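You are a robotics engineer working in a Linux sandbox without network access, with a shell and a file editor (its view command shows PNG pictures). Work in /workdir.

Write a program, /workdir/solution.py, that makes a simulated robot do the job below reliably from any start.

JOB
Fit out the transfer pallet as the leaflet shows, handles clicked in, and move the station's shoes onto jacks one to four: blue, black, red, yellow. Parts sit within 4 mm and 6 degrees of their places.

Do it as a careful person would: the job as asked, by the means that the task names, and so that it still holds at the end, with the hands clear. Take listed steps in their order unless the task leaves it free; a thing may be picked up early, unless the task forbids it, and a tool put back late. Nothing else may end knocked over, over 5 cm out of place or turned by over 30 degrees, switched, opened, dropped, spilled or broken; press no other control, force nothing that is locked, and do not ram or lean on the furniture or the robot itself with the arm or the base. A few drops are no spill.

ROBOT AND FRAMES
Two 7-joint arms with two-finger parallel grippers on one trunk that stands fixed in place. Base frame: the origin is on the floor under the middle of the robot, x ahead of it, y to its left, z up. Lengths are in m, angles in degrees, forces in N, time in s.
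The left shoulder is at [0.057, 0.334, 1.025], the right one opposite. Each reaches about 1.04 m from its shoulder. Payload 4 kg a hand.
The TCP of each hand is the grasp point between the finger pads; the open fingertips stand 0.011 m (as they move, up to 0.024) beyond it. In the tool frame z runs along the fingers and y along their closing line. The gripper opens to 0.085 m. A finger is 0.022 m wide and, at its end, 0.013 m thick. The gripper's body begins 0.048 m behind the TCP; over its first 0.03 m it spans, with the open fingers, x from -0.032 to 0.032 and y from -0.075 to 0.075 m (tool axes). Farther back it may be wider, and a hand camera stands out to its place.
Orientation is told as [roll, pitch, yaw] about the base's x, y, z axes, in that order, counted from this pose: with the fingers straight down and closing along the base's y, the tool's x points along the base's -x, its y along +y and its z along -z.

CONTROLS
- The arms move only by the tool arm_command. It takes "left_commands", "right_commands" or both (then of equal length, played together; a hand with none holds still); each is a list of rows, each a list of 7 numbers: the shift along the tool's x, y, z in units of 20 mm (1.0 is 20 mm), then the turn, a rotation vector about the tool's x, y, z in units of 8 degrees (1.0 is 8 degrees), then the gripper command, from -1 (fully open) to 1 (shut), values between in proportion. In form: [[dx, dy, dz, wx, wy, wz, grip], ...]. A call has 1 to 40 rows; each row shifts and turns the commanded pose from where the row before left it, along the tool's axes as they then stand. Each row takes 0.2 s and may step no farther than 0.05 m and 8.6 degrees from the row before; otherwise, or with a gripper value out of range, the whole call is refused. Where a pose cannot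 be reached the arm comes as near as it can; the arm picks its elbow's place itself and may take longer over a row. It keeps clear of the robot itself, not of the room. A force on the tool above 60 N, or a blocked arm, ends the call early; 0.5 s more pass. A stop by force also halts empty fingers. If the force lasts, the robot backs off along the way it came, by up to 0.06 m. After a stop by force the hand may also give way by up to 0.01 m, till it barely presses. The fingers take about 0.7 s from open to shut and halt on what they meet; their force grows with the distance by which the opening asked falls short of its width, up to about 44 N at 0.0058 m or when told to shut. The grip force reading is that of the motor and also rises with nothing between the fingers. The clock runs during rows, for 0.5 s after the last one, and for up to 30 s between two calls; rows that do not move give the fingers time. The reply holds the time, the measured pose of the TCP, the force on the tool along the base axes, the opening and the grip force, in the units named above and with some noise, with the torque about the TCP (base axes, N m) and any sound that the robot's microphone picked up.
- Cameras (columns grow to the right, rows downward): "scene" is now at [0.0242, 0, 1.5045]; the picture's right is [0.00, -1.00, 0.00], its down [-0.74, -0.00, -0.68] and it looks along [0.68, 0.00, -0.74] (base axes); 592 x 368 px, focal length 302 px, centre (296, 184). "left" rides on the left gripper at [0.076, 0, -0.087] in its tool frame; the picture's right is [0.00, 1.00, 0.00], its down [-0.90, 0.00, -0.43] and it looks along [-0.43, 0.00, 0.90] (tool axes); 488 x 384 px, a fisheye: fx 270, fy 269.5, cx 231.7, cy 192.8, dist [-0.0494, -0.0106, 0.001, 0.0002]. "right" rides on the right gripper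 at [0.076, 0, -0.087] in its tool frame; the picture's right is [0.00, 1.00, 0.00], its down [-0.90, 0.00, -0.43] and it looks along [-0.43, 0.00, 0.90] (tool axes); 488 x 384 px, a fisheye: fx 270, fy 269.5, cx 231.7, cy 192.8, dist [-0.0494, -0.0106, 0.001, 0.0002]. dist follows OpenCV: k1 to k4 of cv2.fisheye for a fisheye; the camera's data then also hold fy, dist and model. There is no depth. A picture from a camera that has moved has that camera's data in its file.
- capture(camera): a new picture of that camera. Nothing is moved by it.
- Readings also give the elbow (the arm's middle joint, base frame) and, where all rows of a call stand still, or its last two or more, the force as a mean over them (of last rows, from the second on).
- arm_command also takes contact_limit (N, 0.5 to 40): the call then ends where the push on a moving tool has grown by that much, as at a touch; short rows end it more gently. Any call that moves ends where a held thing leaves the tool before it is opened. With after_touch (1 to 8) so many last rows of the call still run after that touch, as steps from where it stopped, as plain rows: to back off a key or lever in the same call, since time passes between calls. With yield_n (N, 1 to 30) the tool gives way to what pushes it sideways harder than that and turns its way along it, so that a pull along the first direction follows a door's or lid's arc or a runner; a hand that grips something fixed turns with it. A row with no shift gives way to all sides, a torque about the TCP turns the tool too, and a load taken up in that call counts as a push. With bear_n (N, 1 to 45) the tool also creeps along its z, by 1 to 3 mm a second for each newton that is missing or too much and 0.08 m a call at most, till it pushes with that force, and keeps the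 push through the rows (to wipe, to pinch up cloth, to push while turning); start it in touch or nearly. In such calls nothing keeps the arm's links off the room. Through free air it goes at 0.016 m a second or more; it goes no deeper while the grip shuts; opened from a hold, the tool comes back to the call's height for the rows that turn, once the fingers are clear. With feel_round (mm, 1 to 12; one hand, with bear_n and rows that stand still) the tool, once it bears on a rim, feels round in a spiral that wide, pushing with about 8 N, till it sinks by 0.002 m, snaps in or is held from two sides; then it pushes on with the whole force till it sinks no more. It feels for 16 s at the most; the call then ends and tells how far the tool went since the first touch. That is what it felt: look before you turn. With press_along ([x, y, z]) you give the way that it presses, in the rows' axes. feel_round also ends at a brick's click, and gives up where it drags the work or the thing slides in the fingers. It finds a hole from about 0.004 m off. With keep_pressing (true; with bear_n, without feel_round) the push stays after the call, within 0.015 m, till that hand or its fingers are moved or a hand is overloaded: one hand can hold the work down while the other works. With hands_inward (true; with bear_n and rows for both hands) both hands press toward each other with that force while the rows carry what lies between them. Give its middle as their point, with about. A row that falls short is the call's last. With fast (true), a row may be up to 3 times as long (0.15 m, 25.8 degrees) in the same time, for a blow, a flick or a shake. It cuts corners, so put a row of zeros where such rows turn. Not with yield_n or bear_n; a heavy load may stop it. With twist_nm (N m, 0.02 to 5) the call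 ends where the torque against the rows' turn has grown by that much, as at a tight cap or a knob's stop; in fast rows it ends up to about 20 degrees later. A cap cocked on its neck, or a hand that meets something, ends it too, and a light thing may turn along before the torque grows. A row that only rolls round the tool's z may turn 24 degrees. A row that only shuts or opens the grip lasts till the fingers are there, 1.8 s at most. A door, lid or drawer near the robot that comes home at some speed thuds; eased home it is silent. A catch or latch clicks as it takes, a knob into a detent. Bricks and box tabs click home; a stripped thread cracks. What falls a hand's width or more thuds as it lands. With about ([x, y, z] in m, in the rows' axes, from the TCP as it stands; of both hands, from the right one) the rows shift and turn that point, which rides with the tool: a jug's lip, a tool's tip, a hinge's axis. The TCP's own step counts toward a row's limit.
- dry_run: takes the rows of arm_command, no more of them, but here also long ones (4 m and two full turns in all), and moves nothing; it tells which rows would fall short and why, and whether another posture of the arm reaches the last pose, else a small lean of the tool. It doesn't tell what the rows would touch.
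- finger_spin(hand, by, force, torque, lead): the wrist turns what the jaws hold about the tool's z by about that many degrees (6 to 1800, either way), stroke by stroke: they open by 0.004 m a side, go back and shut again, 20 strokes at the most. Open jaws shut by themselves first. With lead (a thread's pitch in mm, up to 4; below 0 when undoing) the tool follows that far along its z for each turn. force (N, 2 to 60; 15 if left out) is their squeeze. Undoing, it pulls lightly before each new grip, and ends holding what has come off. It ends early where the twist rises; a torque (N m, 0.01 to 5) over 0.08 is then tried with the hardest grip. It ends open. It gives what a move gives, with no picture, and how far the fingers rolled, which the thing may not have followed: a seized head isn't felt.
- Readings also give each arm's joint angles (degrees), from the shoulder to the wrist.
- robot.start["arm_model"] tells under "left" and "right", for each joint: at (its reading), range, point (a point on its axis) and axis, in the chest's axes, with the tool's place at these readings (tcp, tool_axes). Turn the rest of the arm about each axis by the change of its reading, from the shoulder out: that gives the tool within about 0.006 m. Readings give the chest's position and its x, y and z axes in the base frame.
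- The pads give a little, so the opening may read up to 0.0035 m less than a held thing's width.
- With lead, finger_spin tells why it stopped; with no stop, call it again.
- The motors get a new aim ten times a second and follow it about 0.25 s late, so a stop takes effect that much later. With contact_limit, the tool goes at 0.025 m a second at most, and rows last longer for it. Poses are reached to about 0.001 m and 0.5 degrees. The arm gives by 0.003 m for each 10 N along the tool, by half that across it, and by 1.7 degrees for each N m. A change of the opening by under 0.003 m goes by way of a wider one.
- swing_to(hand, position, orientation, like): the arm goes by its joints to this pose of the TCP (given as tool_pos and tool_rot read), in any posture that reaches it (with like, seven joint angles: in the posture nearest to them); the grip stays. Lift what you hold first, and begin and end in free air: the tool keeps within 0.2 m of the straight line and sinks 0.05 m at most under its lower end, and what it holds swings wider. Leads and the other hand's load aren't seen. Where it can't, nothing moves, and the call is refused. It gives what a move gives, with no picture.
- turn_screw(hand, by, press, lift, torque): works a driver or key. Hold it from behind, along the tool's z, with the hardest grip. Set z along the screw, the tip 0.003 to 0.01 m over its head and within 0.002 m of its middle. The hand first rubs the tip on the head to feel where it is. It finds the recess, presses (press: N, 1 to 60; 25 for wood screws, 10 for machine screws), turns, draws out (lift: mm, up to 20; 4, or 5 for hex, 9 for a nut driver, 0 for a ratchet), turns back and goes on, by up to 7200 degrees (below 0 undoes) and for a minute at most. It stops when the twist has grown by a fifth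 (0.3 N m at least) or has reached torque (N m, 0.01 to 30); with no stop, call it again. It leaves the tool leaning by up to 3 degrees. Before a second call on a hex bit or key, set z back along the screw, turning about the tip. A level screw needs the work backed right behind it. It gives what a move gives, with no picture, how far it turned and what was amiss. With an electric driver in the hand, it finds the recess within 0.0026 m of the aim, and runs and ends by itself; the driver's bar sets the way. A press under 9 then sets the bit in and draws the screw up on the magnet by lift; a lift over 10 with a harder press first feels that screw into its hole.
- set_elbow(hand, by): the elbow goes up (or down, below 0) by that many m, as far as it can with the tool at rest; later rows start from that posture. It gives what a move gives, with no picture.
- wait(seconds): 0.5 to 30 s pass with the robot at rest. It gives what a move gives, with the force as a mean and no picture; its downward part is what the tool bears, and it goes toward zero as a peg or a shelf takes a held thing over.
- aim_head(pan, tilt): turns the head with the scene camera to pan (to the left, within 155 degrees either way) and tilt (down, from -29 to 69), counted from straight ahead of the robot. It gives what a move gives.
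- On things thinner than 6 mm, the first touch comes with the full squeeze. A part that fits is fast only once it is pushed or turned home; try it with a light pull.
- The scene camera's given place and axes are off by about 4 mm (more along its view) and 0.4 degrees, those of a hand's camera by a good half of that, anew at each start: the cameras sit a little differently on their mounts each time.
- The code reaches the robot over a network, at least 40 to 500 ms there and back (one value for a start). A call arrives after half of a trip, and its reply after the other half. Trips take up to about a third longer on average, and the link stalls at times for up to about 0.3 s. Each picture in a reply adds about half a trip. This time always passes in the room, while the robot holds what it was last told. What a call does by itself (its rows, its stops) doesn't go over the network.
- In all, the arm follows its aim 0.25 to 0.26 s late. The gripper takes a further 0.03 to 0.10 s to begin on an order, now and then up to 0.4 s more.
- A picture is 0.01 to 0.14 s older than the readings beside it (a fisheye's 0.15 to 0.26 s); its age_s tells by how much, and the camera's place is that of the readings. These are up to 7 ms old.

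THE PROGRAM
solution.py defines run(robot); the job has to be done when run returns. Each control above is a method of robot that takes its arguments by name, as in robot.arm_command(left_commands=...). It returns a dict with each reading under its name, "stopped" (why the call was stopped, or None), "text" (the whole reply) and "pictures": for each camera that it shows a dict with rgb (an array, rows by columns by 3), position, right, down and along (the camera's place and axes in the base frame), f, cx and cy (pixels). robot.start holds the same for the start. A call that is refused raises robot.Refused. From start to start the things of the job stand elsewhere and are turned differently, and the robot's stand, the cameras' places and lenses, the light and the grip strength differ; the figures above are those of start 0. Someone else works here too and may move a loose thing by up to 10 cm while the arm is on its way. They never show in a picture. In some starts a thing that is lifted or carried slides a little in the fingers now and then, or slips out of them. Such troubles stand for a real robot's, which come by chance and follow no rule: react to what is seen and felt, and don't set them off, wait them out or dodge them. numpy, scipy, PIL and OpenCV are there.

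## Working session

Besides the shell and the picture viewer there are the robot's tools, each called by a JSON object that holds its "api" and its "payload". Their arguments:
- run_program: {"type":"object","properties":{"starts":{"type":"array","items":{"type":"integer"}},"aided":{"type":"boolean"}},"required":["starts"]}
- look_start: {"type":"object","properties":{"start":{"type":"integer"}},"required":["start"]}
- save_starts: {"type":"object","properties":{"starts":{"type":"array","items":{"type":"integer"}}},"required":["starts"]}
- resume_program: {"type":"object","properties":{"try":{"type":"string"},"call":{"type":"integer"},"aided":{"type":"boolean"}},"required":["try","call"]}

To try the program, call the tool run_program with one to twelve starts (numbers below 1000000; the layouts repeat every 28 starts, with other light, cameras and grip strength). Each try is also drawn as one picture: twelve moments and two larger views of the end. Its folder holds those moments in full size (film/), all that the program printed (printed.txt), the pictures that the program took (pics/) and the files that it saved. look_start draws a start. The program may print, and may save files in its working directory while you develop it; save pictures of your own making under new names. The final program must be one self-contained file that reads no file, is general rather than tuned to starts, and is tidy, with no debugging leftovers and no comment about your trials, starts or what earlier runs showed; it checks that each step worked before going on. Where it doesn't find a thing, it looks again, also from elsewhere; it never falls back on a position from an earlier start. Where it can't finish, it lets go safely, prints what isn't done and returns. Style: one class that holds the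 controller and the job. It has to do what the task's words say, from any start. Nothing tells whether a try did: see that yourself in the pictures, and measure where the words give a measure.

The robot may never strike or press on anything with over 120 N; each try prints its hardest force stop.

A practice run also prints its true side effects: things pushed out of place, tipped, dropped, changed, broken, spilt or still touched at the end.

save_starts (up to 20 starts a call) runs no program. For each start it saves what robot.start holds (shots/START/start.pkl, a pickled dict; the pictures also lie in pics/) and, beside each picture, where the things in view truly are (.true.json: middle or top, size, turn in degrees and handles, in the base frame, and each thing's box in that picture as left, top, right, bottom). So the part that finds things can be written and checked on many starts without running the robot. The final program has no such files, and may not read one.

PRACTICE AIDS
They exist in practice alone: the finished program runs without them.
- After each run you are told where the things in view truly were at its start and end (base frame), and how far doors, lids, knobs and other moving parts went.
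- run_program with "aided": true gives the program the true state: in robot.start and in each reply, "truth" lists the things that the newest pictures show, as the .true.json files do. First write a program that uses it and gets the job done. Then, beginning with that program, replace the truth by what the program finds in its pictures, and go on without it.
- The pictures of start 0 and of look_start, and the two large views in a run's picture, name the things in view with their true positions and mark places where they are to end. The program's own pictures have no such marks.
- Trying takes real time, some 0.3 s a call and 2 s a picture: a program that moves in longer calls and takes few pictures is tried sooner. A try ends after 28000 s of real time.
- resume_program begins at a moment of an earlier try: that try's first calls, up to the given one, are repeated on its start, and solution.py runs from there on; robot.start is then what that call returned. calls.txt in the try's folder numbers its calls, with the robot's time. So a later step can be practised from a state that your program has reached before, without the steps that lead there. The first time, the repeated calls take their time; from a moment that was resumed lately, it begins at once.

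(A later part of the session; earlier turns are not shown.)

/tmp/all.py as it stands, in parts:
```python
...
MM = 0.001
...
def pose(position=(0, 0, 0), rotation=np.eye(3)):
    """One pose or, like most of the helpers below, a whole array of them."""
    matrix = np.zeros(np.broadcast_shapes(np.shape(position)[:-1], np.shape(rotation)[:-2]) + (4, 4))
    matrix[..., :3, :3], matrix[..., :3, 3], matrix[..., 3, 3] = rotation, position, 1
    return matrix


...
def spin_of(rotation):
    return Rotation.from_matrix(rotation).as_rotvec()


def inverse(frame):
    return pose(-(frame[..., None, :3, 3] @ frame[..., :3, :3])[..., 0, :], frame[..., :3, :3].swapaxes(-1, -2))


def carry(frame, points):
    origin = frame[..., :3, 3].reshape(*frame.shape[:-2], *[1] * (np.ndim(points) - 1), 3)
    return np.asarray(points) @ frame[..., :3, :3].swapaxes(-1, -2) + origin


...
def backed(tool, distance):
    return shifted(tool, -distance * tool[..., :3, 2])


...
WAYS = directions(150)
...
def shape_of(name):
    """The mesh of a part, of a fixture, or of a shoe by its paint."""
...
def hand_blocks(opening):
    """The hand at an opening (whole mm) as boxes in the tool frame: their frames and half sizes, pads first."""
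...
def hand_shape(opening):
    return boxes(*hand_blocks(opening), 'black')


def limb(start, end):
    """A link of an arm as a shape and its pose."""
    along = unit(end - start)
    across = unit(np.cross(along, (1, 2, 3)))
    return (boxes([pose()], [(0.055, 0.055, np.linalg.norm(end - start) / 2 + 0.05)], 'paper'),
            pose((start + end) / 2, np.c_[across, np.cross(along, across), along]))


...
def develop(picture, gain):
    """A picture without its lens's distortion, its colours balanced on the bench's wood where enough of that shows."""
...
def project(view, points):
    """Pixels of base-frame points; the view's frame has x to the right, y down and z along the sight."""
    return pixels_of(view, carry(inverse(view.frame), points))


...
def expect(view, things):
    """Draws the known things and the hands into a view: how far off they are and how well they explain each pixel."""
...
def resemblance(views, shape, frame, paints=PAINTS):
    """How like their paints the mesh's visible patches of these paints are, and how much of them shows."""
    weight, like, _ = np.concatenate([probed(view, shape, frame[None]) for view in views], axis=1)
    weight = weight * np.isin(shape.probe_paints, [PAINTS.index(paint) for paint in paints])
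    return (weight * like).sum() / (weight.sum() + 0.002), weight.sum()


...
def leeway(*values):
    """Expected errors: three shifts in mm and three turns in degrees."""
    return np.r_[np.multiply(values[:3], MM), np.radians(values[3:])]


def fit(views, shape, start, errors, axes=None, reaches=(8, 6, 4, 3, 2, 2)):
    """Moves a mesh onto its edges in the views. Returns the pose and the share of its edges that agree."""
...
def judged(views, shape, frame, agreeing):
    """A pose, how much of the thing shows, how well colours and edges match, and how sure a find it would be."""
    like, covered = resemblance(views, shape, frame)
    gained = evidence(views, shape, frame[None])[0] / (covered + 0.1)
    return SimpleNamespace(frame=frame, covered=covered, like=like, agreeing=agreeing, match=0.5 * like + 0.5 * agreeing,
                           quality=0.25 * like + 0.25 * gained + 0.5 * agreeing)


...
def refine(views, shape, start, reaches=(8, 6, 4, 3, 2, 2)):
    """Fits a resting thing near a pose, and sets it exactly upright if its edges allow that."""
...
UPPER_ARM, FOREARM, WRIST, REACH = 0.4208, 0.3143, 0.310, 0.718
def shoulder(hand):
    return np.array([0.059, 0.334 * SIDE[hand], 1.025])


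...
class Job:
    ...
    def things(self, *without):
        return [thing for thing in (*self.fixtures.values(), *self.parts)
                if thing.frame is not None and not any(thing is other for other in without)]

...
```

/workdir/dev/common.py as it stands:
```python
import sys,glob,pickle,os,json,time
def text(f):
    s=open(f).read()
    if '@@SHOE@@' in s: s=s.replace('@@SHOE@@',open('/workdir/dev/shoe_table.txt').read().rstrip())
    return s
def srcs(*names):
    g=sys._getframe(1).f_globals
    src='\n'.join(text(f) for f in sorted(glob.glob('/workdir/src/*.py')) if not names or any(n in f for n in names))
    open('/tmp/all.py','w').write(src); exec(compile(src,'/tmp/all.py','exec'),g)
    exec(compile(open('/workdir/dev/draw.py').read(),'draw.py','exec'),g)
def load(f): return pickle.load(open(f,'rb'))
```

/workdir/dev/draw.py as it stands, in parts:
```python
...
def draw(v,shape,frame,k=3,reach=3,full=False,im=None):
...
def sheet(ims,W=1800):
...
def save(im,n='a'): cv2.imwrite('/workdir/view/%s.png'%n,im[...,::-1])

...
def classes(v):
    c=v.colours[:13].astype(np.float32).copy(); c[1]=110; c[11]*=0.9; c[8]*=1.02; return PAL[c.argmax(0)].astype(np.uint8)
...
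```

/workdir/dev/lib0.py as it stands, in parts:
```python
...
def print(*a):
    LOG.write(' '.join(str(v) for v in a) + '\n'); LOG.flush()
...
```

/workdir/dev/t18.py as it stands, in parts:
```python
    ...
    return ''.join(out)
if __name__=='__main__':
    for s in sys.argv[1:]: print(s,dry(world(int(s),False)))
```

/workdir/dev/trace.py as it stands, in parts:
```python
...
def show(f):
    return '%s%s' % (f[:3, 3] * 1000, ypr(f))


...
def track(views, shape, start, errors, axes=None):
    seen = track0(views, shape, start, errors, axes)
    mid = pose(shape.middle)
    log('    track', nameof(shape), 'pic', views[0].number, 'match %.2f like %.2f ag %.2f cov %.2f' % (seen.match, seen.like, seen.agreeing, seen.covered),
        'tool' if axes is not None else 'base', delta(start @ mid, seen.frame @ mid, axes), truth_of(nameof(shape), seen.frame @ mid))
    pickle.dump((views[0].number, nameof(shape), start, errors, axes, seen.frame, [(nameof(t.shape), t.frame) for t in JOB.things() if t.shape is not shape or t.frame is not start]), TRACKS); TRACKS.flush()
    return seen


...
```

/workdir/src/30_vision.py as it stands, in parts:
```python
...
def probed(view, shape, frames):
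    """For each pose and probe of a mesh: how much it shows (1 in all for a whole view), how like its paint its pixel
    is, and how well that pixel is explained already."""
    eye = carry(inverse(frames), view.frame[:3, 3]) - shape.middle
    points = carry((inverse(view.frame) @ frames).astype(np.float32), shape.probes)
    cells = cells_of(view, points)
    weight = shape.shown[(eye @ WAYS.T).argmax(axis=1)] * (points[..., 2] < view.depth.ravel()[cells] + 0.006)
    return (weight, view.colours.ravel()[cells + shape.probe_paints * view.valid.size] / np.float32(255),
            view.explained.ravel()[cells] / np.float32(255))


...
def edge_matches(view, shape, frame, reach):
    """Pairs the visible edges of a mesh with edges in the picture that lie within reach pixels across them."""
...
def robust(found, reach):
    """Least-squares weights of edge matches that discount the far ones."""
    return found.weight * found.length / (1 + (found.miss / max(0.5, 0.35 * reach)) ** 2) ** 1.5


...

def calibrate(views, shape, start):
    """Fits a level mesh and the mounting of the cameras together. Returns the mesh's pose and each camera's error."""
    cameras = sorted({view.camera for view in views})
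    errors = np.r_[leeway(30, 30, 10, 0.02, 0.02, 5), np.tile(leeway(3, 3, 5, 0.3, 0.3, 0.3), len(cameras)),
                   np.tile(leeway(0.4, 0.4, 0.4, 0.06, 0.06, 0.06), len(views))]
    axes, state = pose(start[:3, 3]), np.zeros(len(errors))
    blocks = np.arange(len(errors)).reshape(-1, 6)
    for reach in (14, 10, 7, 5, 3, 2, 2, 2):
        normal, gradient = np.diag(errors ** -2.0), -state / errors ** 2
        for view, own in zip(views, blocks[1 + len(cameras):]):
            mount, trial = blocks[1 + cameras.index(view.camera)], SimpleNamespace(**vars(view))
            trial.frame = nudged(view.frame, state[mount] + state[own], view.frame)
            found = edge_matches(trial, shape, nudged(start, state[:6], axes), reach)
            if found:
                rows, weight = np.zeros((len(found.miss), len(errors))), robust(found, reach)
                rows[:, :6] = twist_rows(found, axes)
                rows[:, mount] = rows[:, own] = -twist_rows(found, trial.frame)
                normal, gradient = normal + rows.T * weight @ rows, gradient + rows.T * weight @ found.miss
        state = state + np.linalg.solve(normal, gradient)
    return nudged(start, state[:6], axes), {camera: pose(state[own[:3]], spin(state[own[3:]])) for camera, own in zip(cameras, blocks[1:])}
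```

View /workdir/runs/011_start2/film.png

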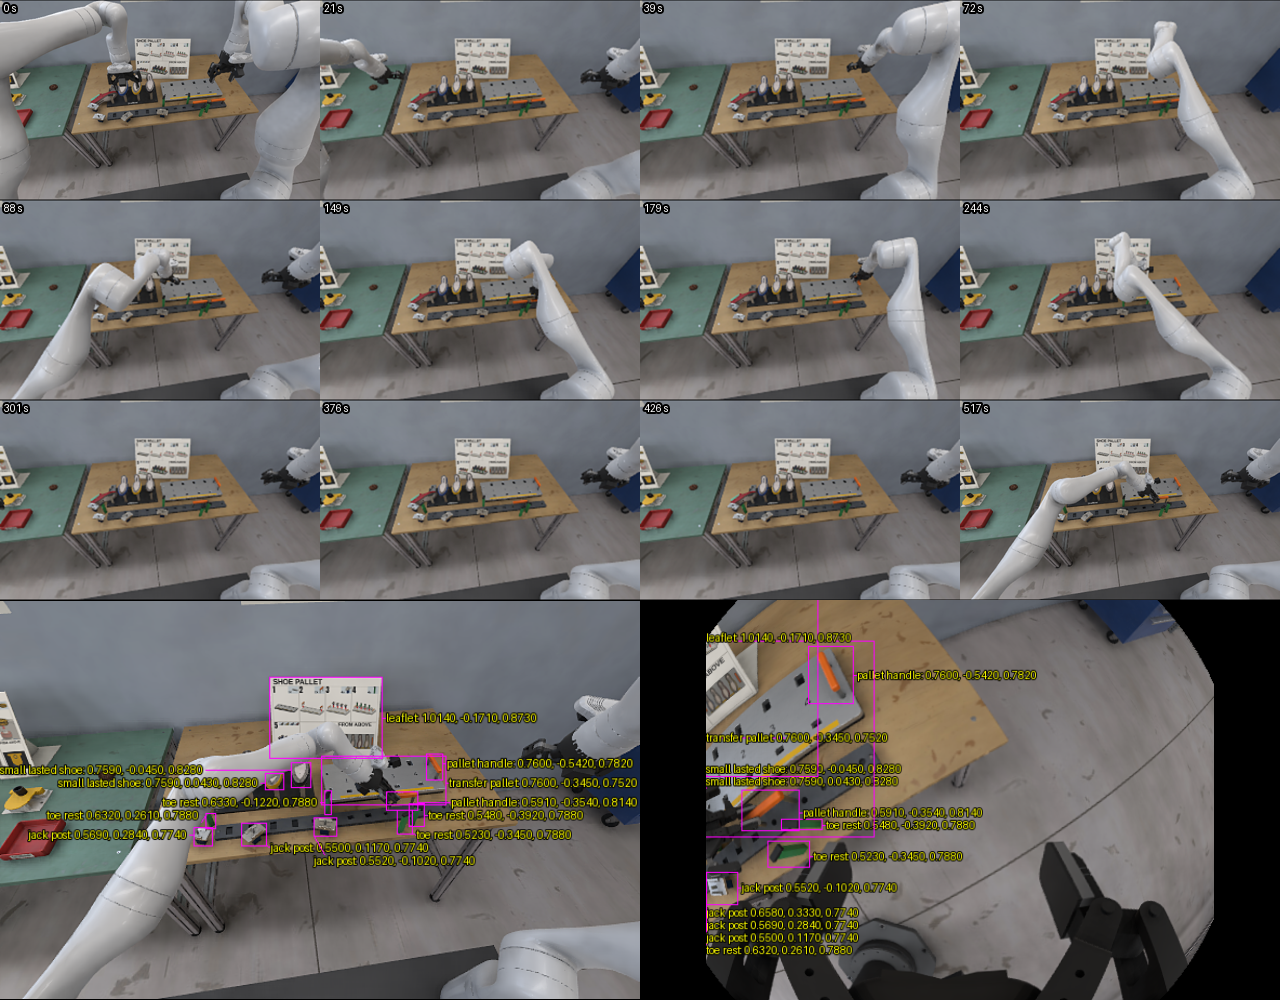

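```bash
cd /workdir && ls runs/011_start2/pics | head -8; cat > dev/replay.py <<'EOF'
import sys; sys.path.insert(0,'/workdir/dev')
from common import *
srcs()
from PIL import Image
def loadall(f):
    out=[]
    with open(f,'rb') as h:
        while True:
            try: out.append(pickle.load(h))
            except EOFError: return out
def ypr(f): return Rotation.from_matrix(f[:3,:3]).as_euler('ZYX',degrees=True)
def delta(a,b,axes=None):
    R=np.eye(3) if axes is None else axes[:3,:3]
    return np.r_[(b-a)[:3,3]@R*1000,np.degrees(spin_of(b[:3,:3]@a[:3,:3].T))@R]
class Run:
    def __init__(s,d):
        s.d=d if os.path.exists(d) else glob.glob('/workdir/runs/%s*'%d)[0]; L=loadall(s.d+'/looks.pkl'); s.looks={l[0]:l for l in L}
        pics=sorted([f for f in glob.glob(s.d+'/pics/*.png') if not os.path.basename(f).startswith('000_')],key=lambda f:int(os.path.basename(f).split('_')[0]))[-len(L):]
        s.pics=dict(zip(s.looks,pics)); s.tracks={t[0]:t for t in loadall(s.d+'/tracks.pkl')}
    def view(s,n,things=None):
        _,p,cam,frame,gain,aim,width,elbows,T,truth,bench=s.looks[n]
        v=develop(dict(p,rgb=np.array(Image.open(s.pics[n]).convert('RGB'))),gain); v.camera,v.frame,v.hands,v.number,v.truth,v.aim,v.width,v.picture=cam,frame,[],n,truth,aim,width,p
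        for h,tool in aim.items():
            e=np.array(elbows[h]); v.hands+=[(hand_shape(round(width[h]/MM)),tool),limb(shoulder(h),e),limb(e,backed(tool,WRIST)[:3,3])]
        v.things=[SimpleNamespace(name=a,shape=shape_of(a),frame=f) for a,f in (T if things is None else things)]; v.bench=bench
        return expect(v,v.things)
    def track(s,n):
        _,name,start,errors,axes,result,T=s.tracks[n]; return s.view(n,T),shape_of(name),start,errors,axes,result
    def state(s,n):
        import zlib; return pickle.loads(zlib.decompress(open(s.d+'/state%04d.z'%n,'rb').read()))
def hand_outline(v,im,k):
    h=v.camera
    for f,half in zip(*hand_blocks(round(v.width[h]/MM))):
        if f[2,3]<-0.06: continue
        P=project(v,carry(v.aim[h]@f,np.array(list(product((-1,1),repeat=3)))*half))
        for a in range(8):
            for b in (1,2,4):
                if a&b: cv2.line(im,tuple(((P[a]+.5)*k-.5).astype(int)),tuple(((P[a-b]+.5)*k-.5).astype(int)),(255,80,80),1)
if __name__=='__main__':
    r=Run(sys.argv[1]); ims=[]
    for n in sys.argv[2:]:
        n=int(n)
        if n in r.tracks:
            v,shape,start,errors,axes,result=r.track(n); im=draw(v,shape,result,k=1.36,full=True)
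        else:
            v=r.view(n); im=None
            for t in v.things: im=draw(v,t.shape,t.frame,k=1.36,full=True,im=im)
        cv2.putText(im,str(n),(10,25),0,0.8,(255,255,0),2); ims.append(im)
    save(sheet(ims))
EOF
python3 dev/replay.py 011 63 71 127 239
```

```text
000_left.json
000_left.png
000_right.json
000_right.png
000_scene.json
000_scene.png
006_scene.json
006_scene.png
```

View /workdir/view/a.png

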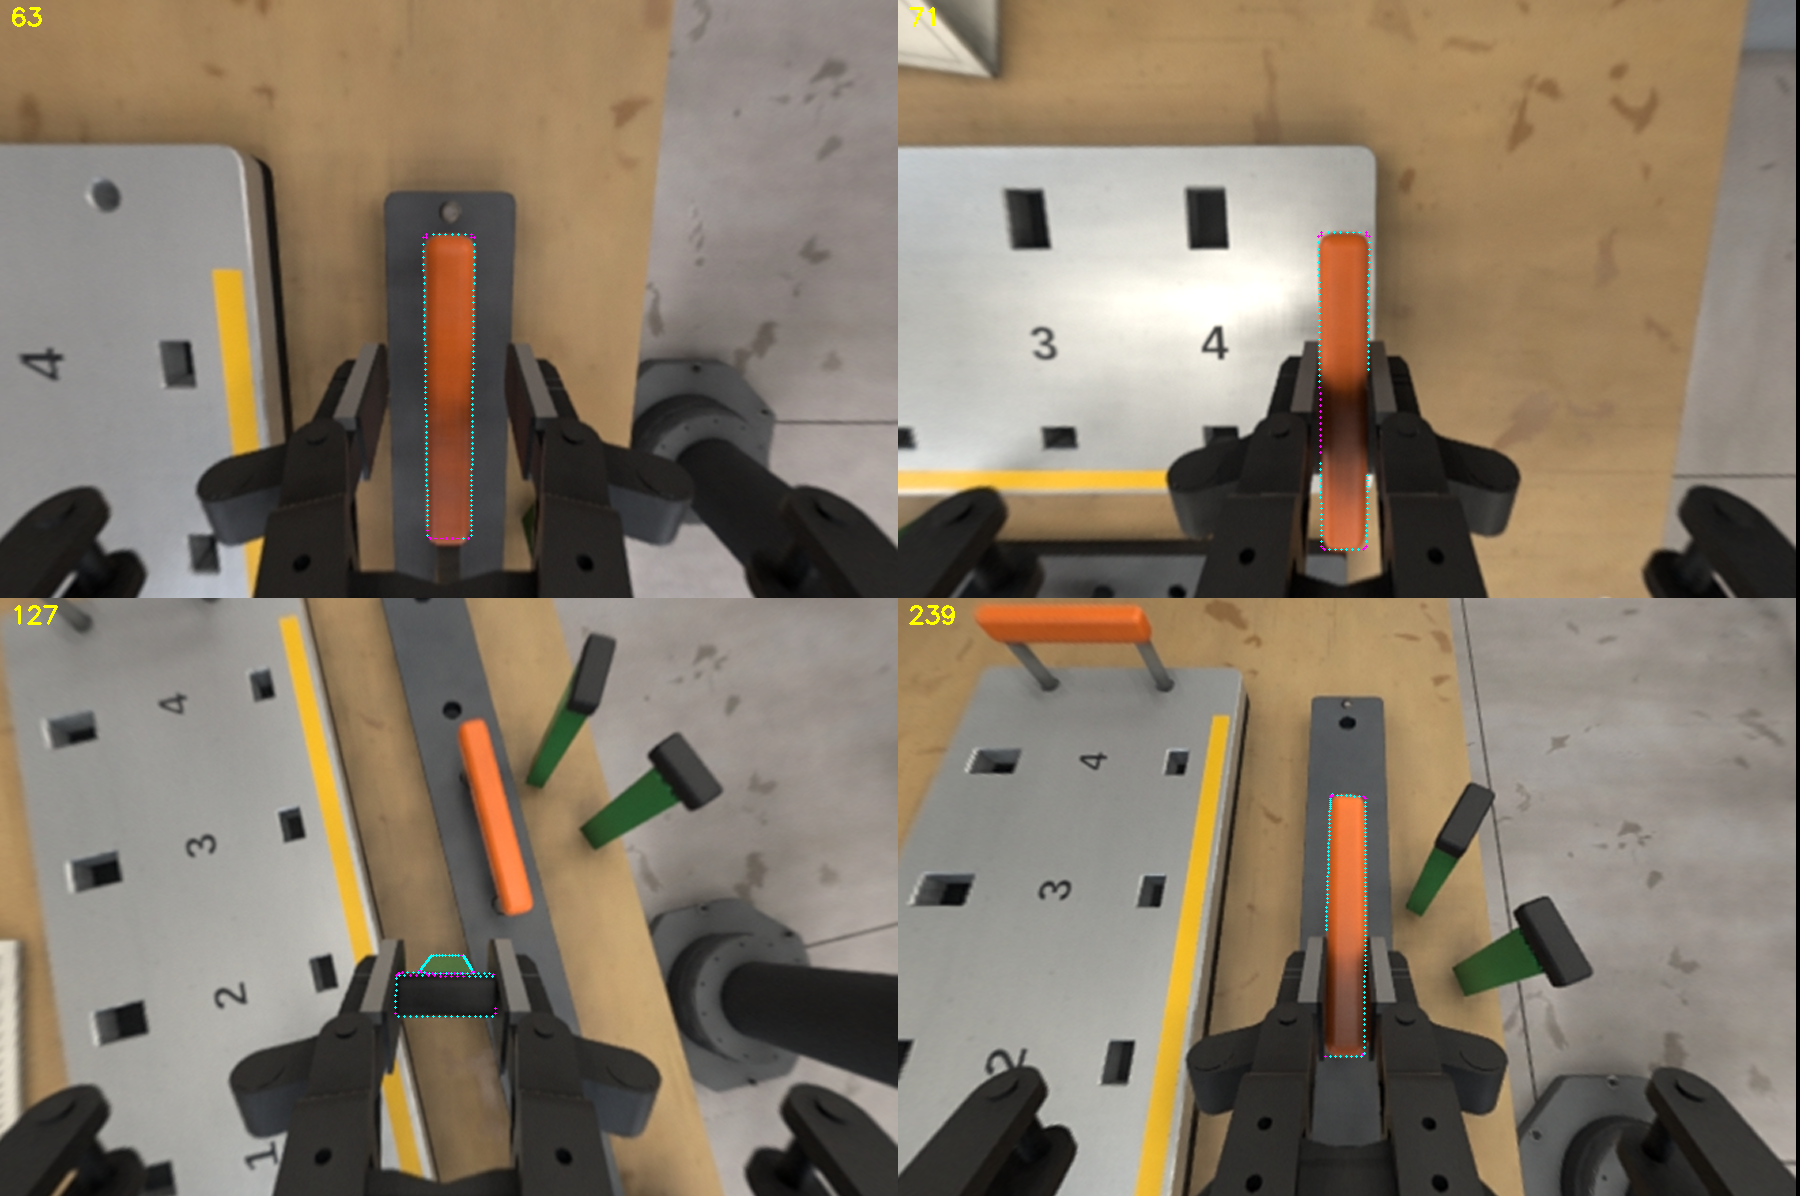

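```bash
cd /workdir && cat > dev/t19.py <<'EOF'
from replay import *
r=Run('011')
for n in r.looks:
    if n<56: continue
    v=r.view(n); out=[]
    for t in v.things[4:]:
        if np.linalg.norm(v.frame[:3,3]-t.frame[:3,3])<0.42 and resemblance([v],t.shape,t.frame)[1]>0.3:
            s=judged([v],t.shape,*fit([v],t.shape,t.frame,leeway(2,2,2,1,1,2),reaches=(4,3,2)))
            if s.match<0.68: out.append('%s(%.0f,%.0f) l%.2f a%.2f c%.2f'%(t.name,*t.frame[:2,3]*1000,s.like,s.agreeing,s.covered))
    if out: print(n,*out,sep=' | ')
EOF
cd dev && python3 t19.py && python3 replay.py 011 189 113
```

```text
68 | handle(592,-478) l0.63 a0.70 c0.65
71 | handle(761,-545) l0.63 a0.72 c0.67
110 | handle(759,-542) l0.63 a0.68 c0.66
118 | rest(548,-393) l0.79 a0.44 c0.64
130 | red(763,352) l0.76 a0.44 c1.29
136 | red(763,352) l0.75 a0.43 c1.28
140 | red(763,352) l0.78 a0.52 c1.26
149 | black(818,-47) l0.63 a0.00 c0.84
154 | black(818,-47) l0.06 a0.00 c0.33
181 | black(818,-47) l0.48 a0.00 c0.59
189 | rest(523,-345) l0.97 a0.00 c0.39
195 | rest(548,-393) l0.74 a0.48 c0.71
198 | rest(548,-393) l0.78 a0.00 c0.21
201 | rest(632,-122) l0.83 a0.51 c0.33
210 | rest(523,-344) l0.99 a0.00 c0.19
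215 | rest(548,-393) l0.98 a0.00 c0.30
224 | rest(548,-393) l0.81 a0.48 c0.38
234 | black(818,-47) l0.86 a0.00 c0.85
239 | black(818,-47) l0.35 a0.00 c0.47
252 | black(818,-47) l0.49 a0.00 c0.62
255 | rest(548,-393) l0.85 a0.49 c0.56
263 | rest(548,-393) l0.89 a0.37 c0.58 | black(818,-47) l0.65 a0.00 c0.87
266 | black(818,-47) l0.18 a0.00 c0.36
274 | black(818,-47) l0.66 a0.00 c0.96Traceback (most recent call last):
  File "/workdir/dev/replay.py", line 46, in <module>
    v=r.view(n); im=None
  File "/workdir/dev/replay.py", line 21, in view
    _,p,cam,frame,gain,aim,width,elbows,T,truth,bench=s.looks[n]
                                                      ~~~~~~~^^^
KeyError: 113
```

View /workdir/view/a.png

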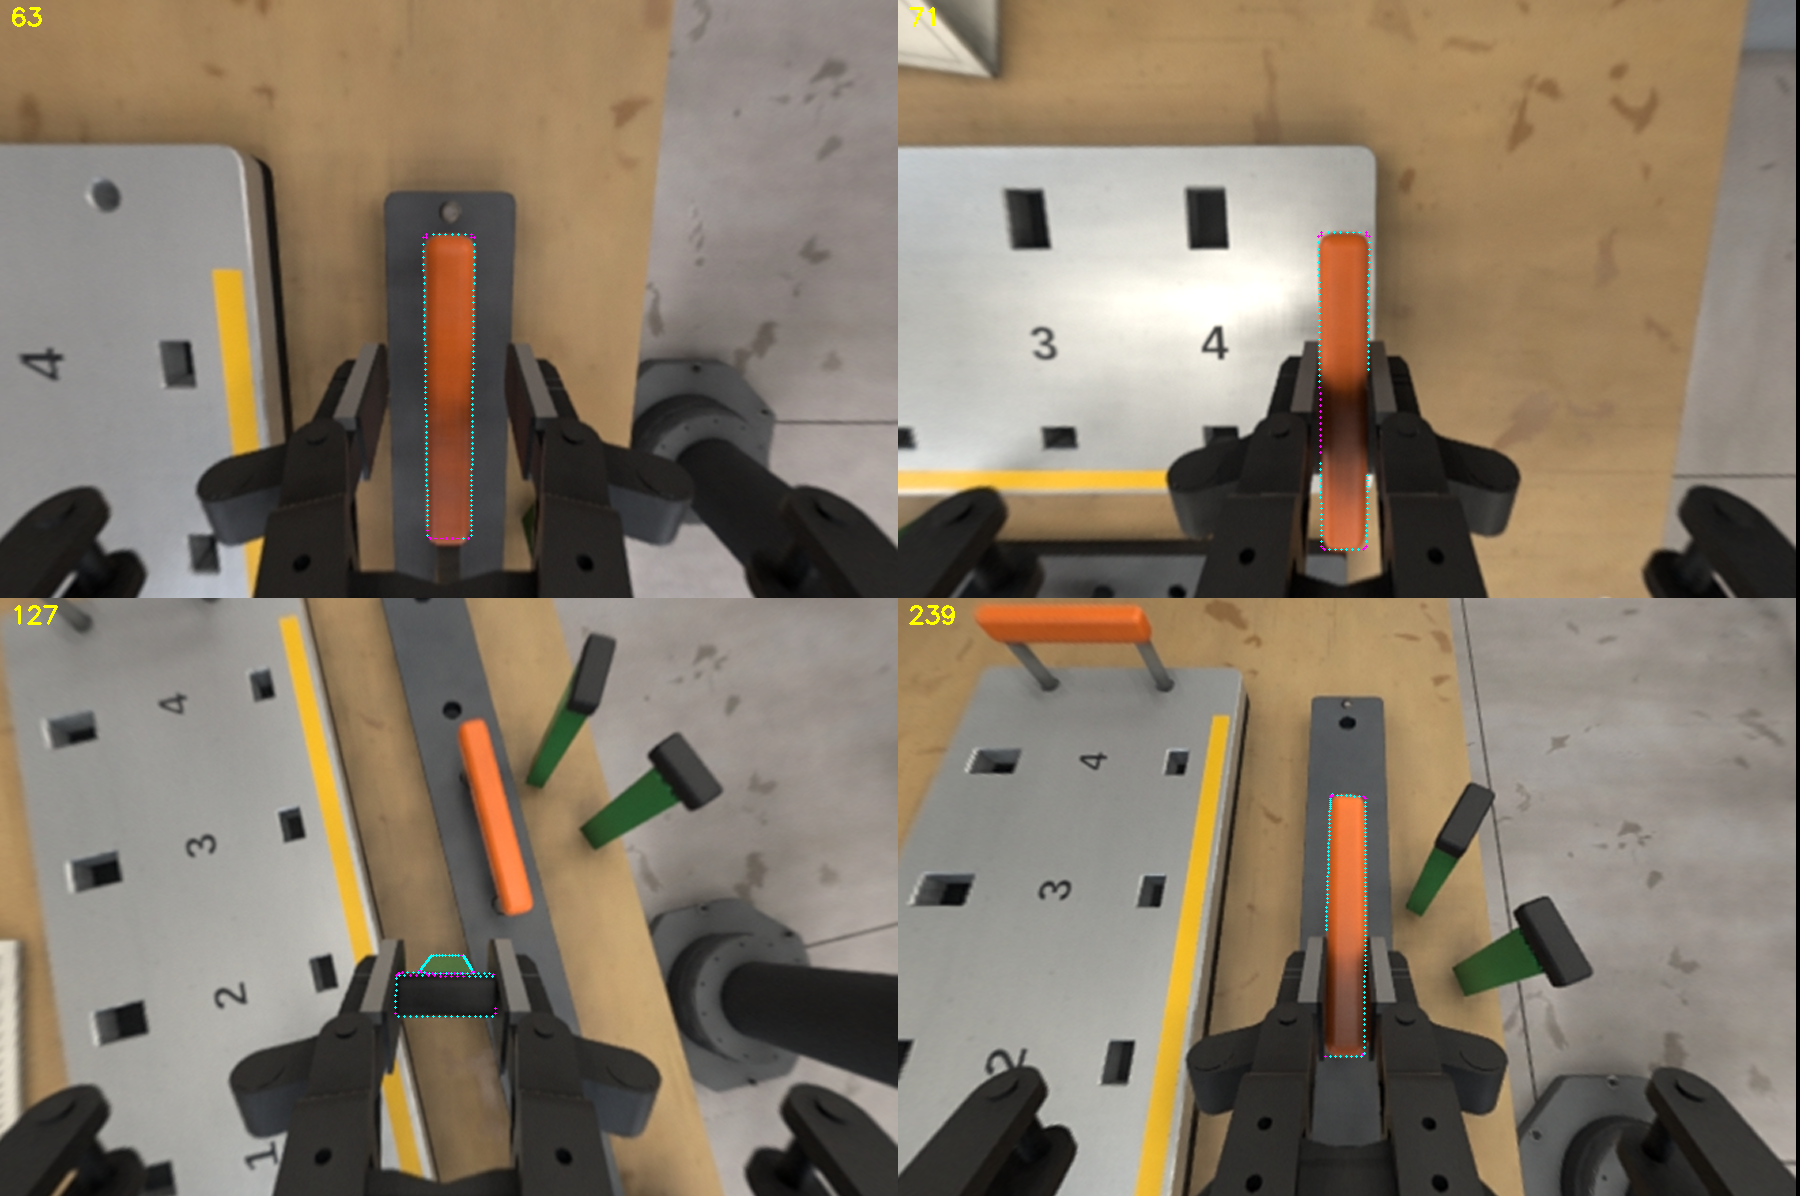

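```bash
cd /workdir/dev && python3 replay.py 011 189 215
```

```text
(no output)
```

View /workdir/view/a.png

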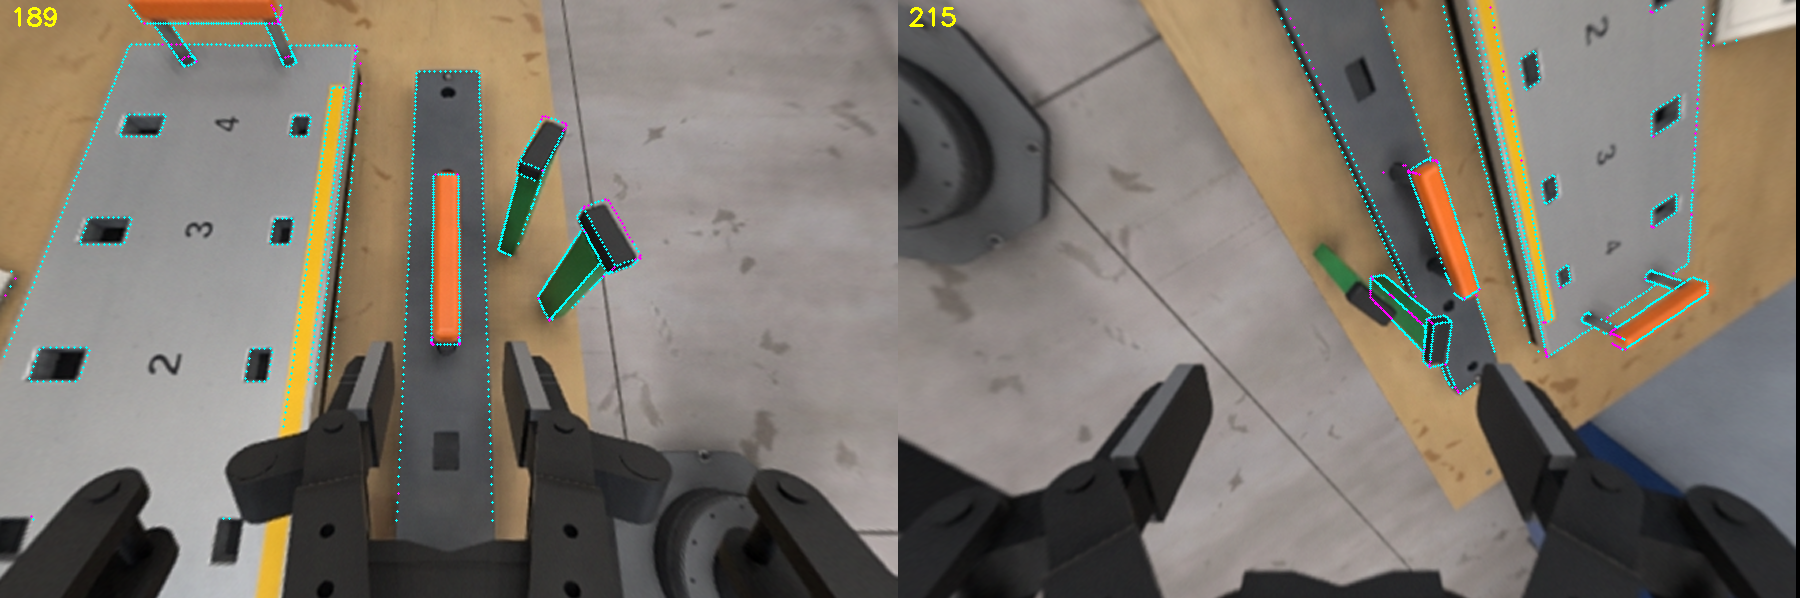

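```bash
cd /workdir && python3 - <<'EOF'
s=open('src/30_vision.py').read()
s=s.replace("""    weight = shape.shown[(eye @ WAYS.T).argmax(axis=1)] * (points[..., 2] < view.depth.ravel()[cells] + 0.006)
""","""    weight = shape.shown[(eye @ WAYS.T).argmax(axis=1)] * ((points[..., 2] < view.depth.ravel()[cells] + 0.006) & (points[..., 2] > 0.01))
""")
s=s.replace('''    """Least-squares weights of edge matches that discount the far ones."""
    return found.weight * found.length / (1 + (found.miss / max(0.5, 0.35 * reach)) ** 2) ** 1.5
''','''    """Least-squares weights of edge matches. Far ones count less, and so do very close views, where the mesh's own errors show."""
    weight = found.weight * found.length / (1 + (found.miss / max(0.5, 0.35 * reach)) ** 2) ** 1.5
    return weight / (1 + (0.55 * found.scale) ** 4) ** 0.5
''')
s=s.replace('''def calibrate(''','''def edge_shift(view, shape, before, after):
    """By how many pixels a mesh's visible edges move across themselves from one pose to another."""
    found = edge_matches(view, shape, after, 2)
    return np.abs((found.slope * (found.points - carry(before, shape.edge[found.index]))).sum(axis=1) * found.weight).max() if found else 0.0


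def calibrate(''')
open('src/30_vision.py','w').write(s)
EOF
cat > dev/t20.py <<'EOF'
from replay import *
r=Run('011')
for pre,group in ((59,(68,71,77,110)),(118,(127,130,136)),(145,(154,157,168,171,181)),(230,(239,242,252,255,263,266,274))):
    v,shape,start,_,_,_=r.track(group[0]); hold=inverse(v.aim[v.camera])@start; ref=None
    for n in group:
        v,shape,*_=r.track(n); tool=v.aim[v.camera]
        for E in (leeway(3,1,3,0.7,4,1),):
            s=track([v],shape,tool@hold,E,tool); h=inverse(tool)@s.frame
            if ref is None: ref=h
            print(n,'match %.2f'%s.match,delta(hold@pose(shape.middle),h@pose(shape.middle)).round(1),'shift %.1f'%edge_shift(v,shape,tool@ref,s.frame))
EOF
cd dev; python3 t20.py
```

```text
68 match 0.66 [ 0.2  0.5  2.3 -0.   0.1  0.2] shift 0.0
71 match 0.66 [-1.1  0.2 -0.3 -0.  -3.1  0.1] shift 10.0
77 match 0.67 [-1.2  0.2 -0.2 -0.  -3.2  0.1] shift 9.8
110 match 0.64 [-1.6  0.2 -0.7 -0.  -4.7  0. ] shift 9.6
127 match 0.79 [-1.5  0.1  2.2 -0.1  0.3  0.2] shift 0.0
130 match 0.77 [-1.2  0.1  1.6 -0.   0.2  0.3] shift 0.2
136 match 0.78 [-1.3  0.1  1.8 -0.   0.2  0.2] shift 0.1
154 match 0.69 [-0.  -0.1 -0.6  0.2  0.7 -0.5] shift 0.0
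157 match 0.73 [-0.6 -0.6  1.8  0.8  3.2  0.3] shift 0.5
168 match 0.73 [-0.4 -0.6  1.6  0.7  3.4  0.4] shift 0.6
171 match 0.73 [-0.6 -0.7  2.1  0.7  3.   0.6] shift 1.0
181 match 0.71 [ 0.2  0.  -0.7  0.1  0.8 -0.3] shift 0.5
239 match 0.73 [-0.9 -0.1  0.6 -1.1  0.8  0.5] shift 0.0
242 match 0.70 [-0.6  0.  -0.5 -0.  -0.3  0.1] shift 1.4
252 match 0.70 [-0.4  0.  -0.6  0.  -0.2 -0. ] shift 1.5
255 match 0.69 [-0.5  0.  -0.6  0.  -0.3 -0. ] shift 1.4
263 match 0.71 [-0.5  0.  -0.7  0.  -0.4 -0.1] shift 1.4
266 match 0.69 [-0.5  0.  -0.6 -0.  -0.3  0. ] shift 1.3
274 match 0.72 [-0.6 -0.  -0.6  0.  -0.4 -0. ] shift 1.3
```

```bash
cd /workdir/dev && cat > t21.py <<'EOF'
from replay import *
r=Run('011'); ims=[]
for n in (63,68,71,154,157,239,242):
    v,shape,start,e,a,res=r.track(n); im=draw(v,shape,res,k=3.2); ims+=[im,cv2.resize(classes(v)[100:430,280:380],None,fx=1,fy=1)][:1]
save(sheet(ims))
EOF
python3 t21.py
```

```text
(no output)
```

View /workdir/view/a.png

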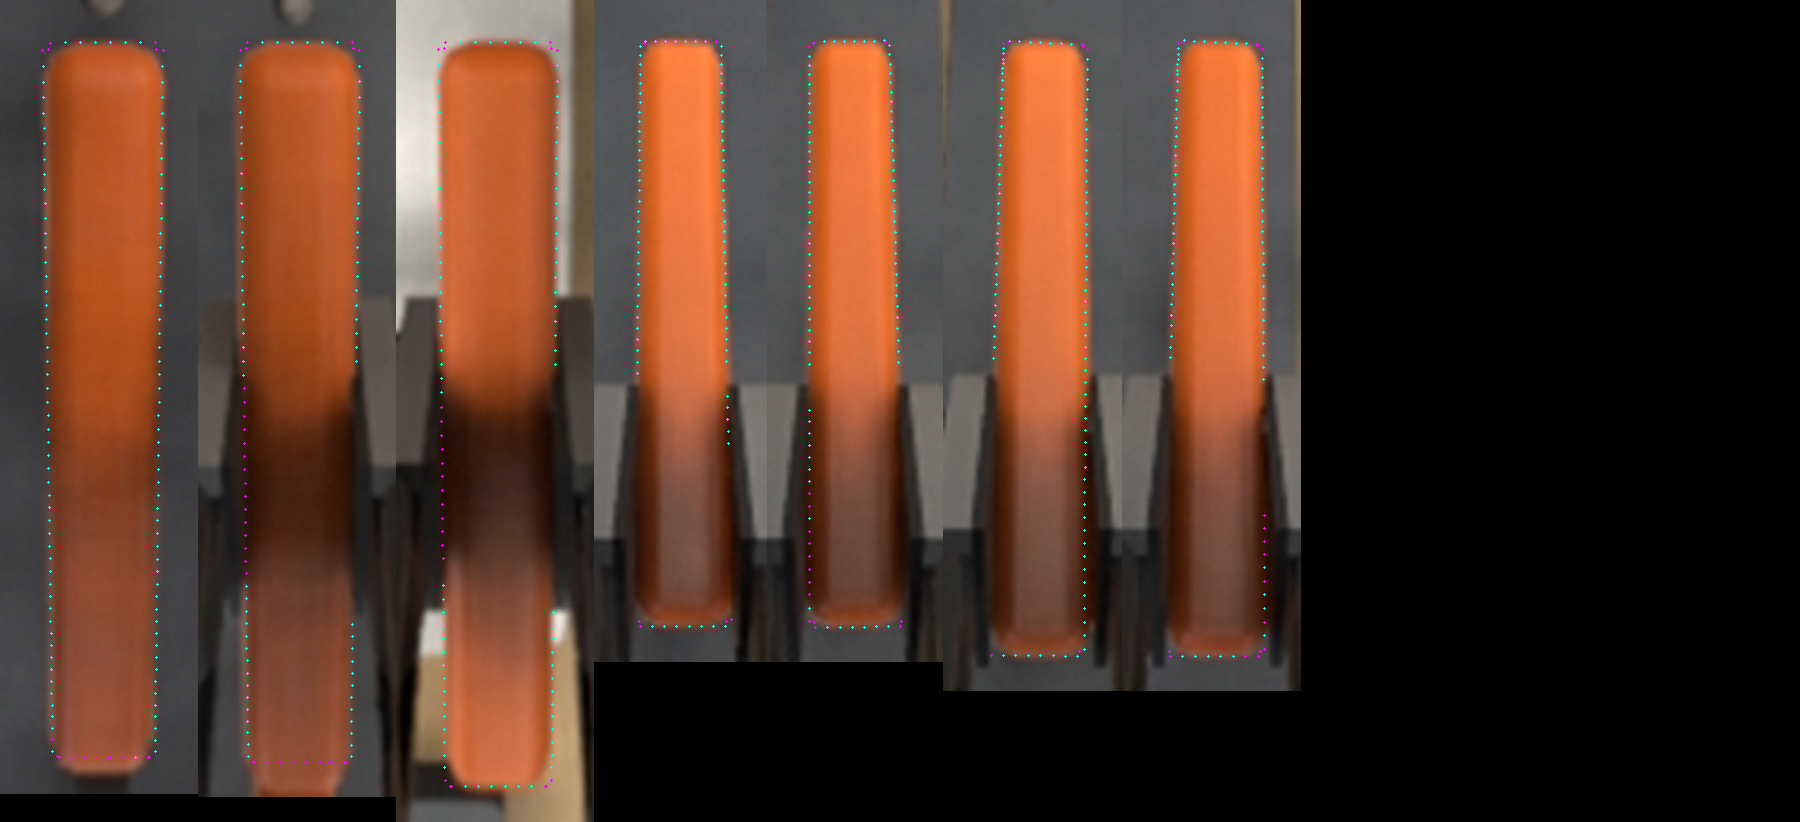

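```bash
cd /workdir/dev && cat > t21.py <<'EOF'
from replay import *
r=Run('011'); ims=[]
L=[]
for n in r.looks:
    if n<25: continue
    v=r.view(n)
    for t in v.things:
        if t.name in('rest','post','handle'):
            c=resemblance([v],t.shape,t.frame)[1]; d=np.linalg.norm(v.frame[:3,3]-carry(t.frame,t.shape.middle))
            if c>0.6: L.append((d,n,t.name,t.frame))
L.sort(key=lambda l:l[0]); cnt={}; used=[]
for d,n,name,f in L:
    if cnt.get(name,0)<(4 if name!='handle' else 0) and not any(name==a and abs(n-b)<8 for a,b in used):
        cnt[name]=cnt.get(name,0)+1; used.append((name,n)); v=r.view(n,[]); s=refine([v],shape_of(name),f,reaches=(3,2)); print(n,name,d); ims.append(draw(v,shape_of(name),s.frame,k=4))
save(sheet(ims))
EOF
python3 t21.py
```

```text
234 rest 0.15483742408143356
149 rest 0.1602347936449302
181 rest 0.163475191451572
263 rest 0.16916548868465256
136 post 0.18338879757981422
218 post 0.40411849391294374
198 post 0.4976988335692938
206 post 0.9137457617011625
```

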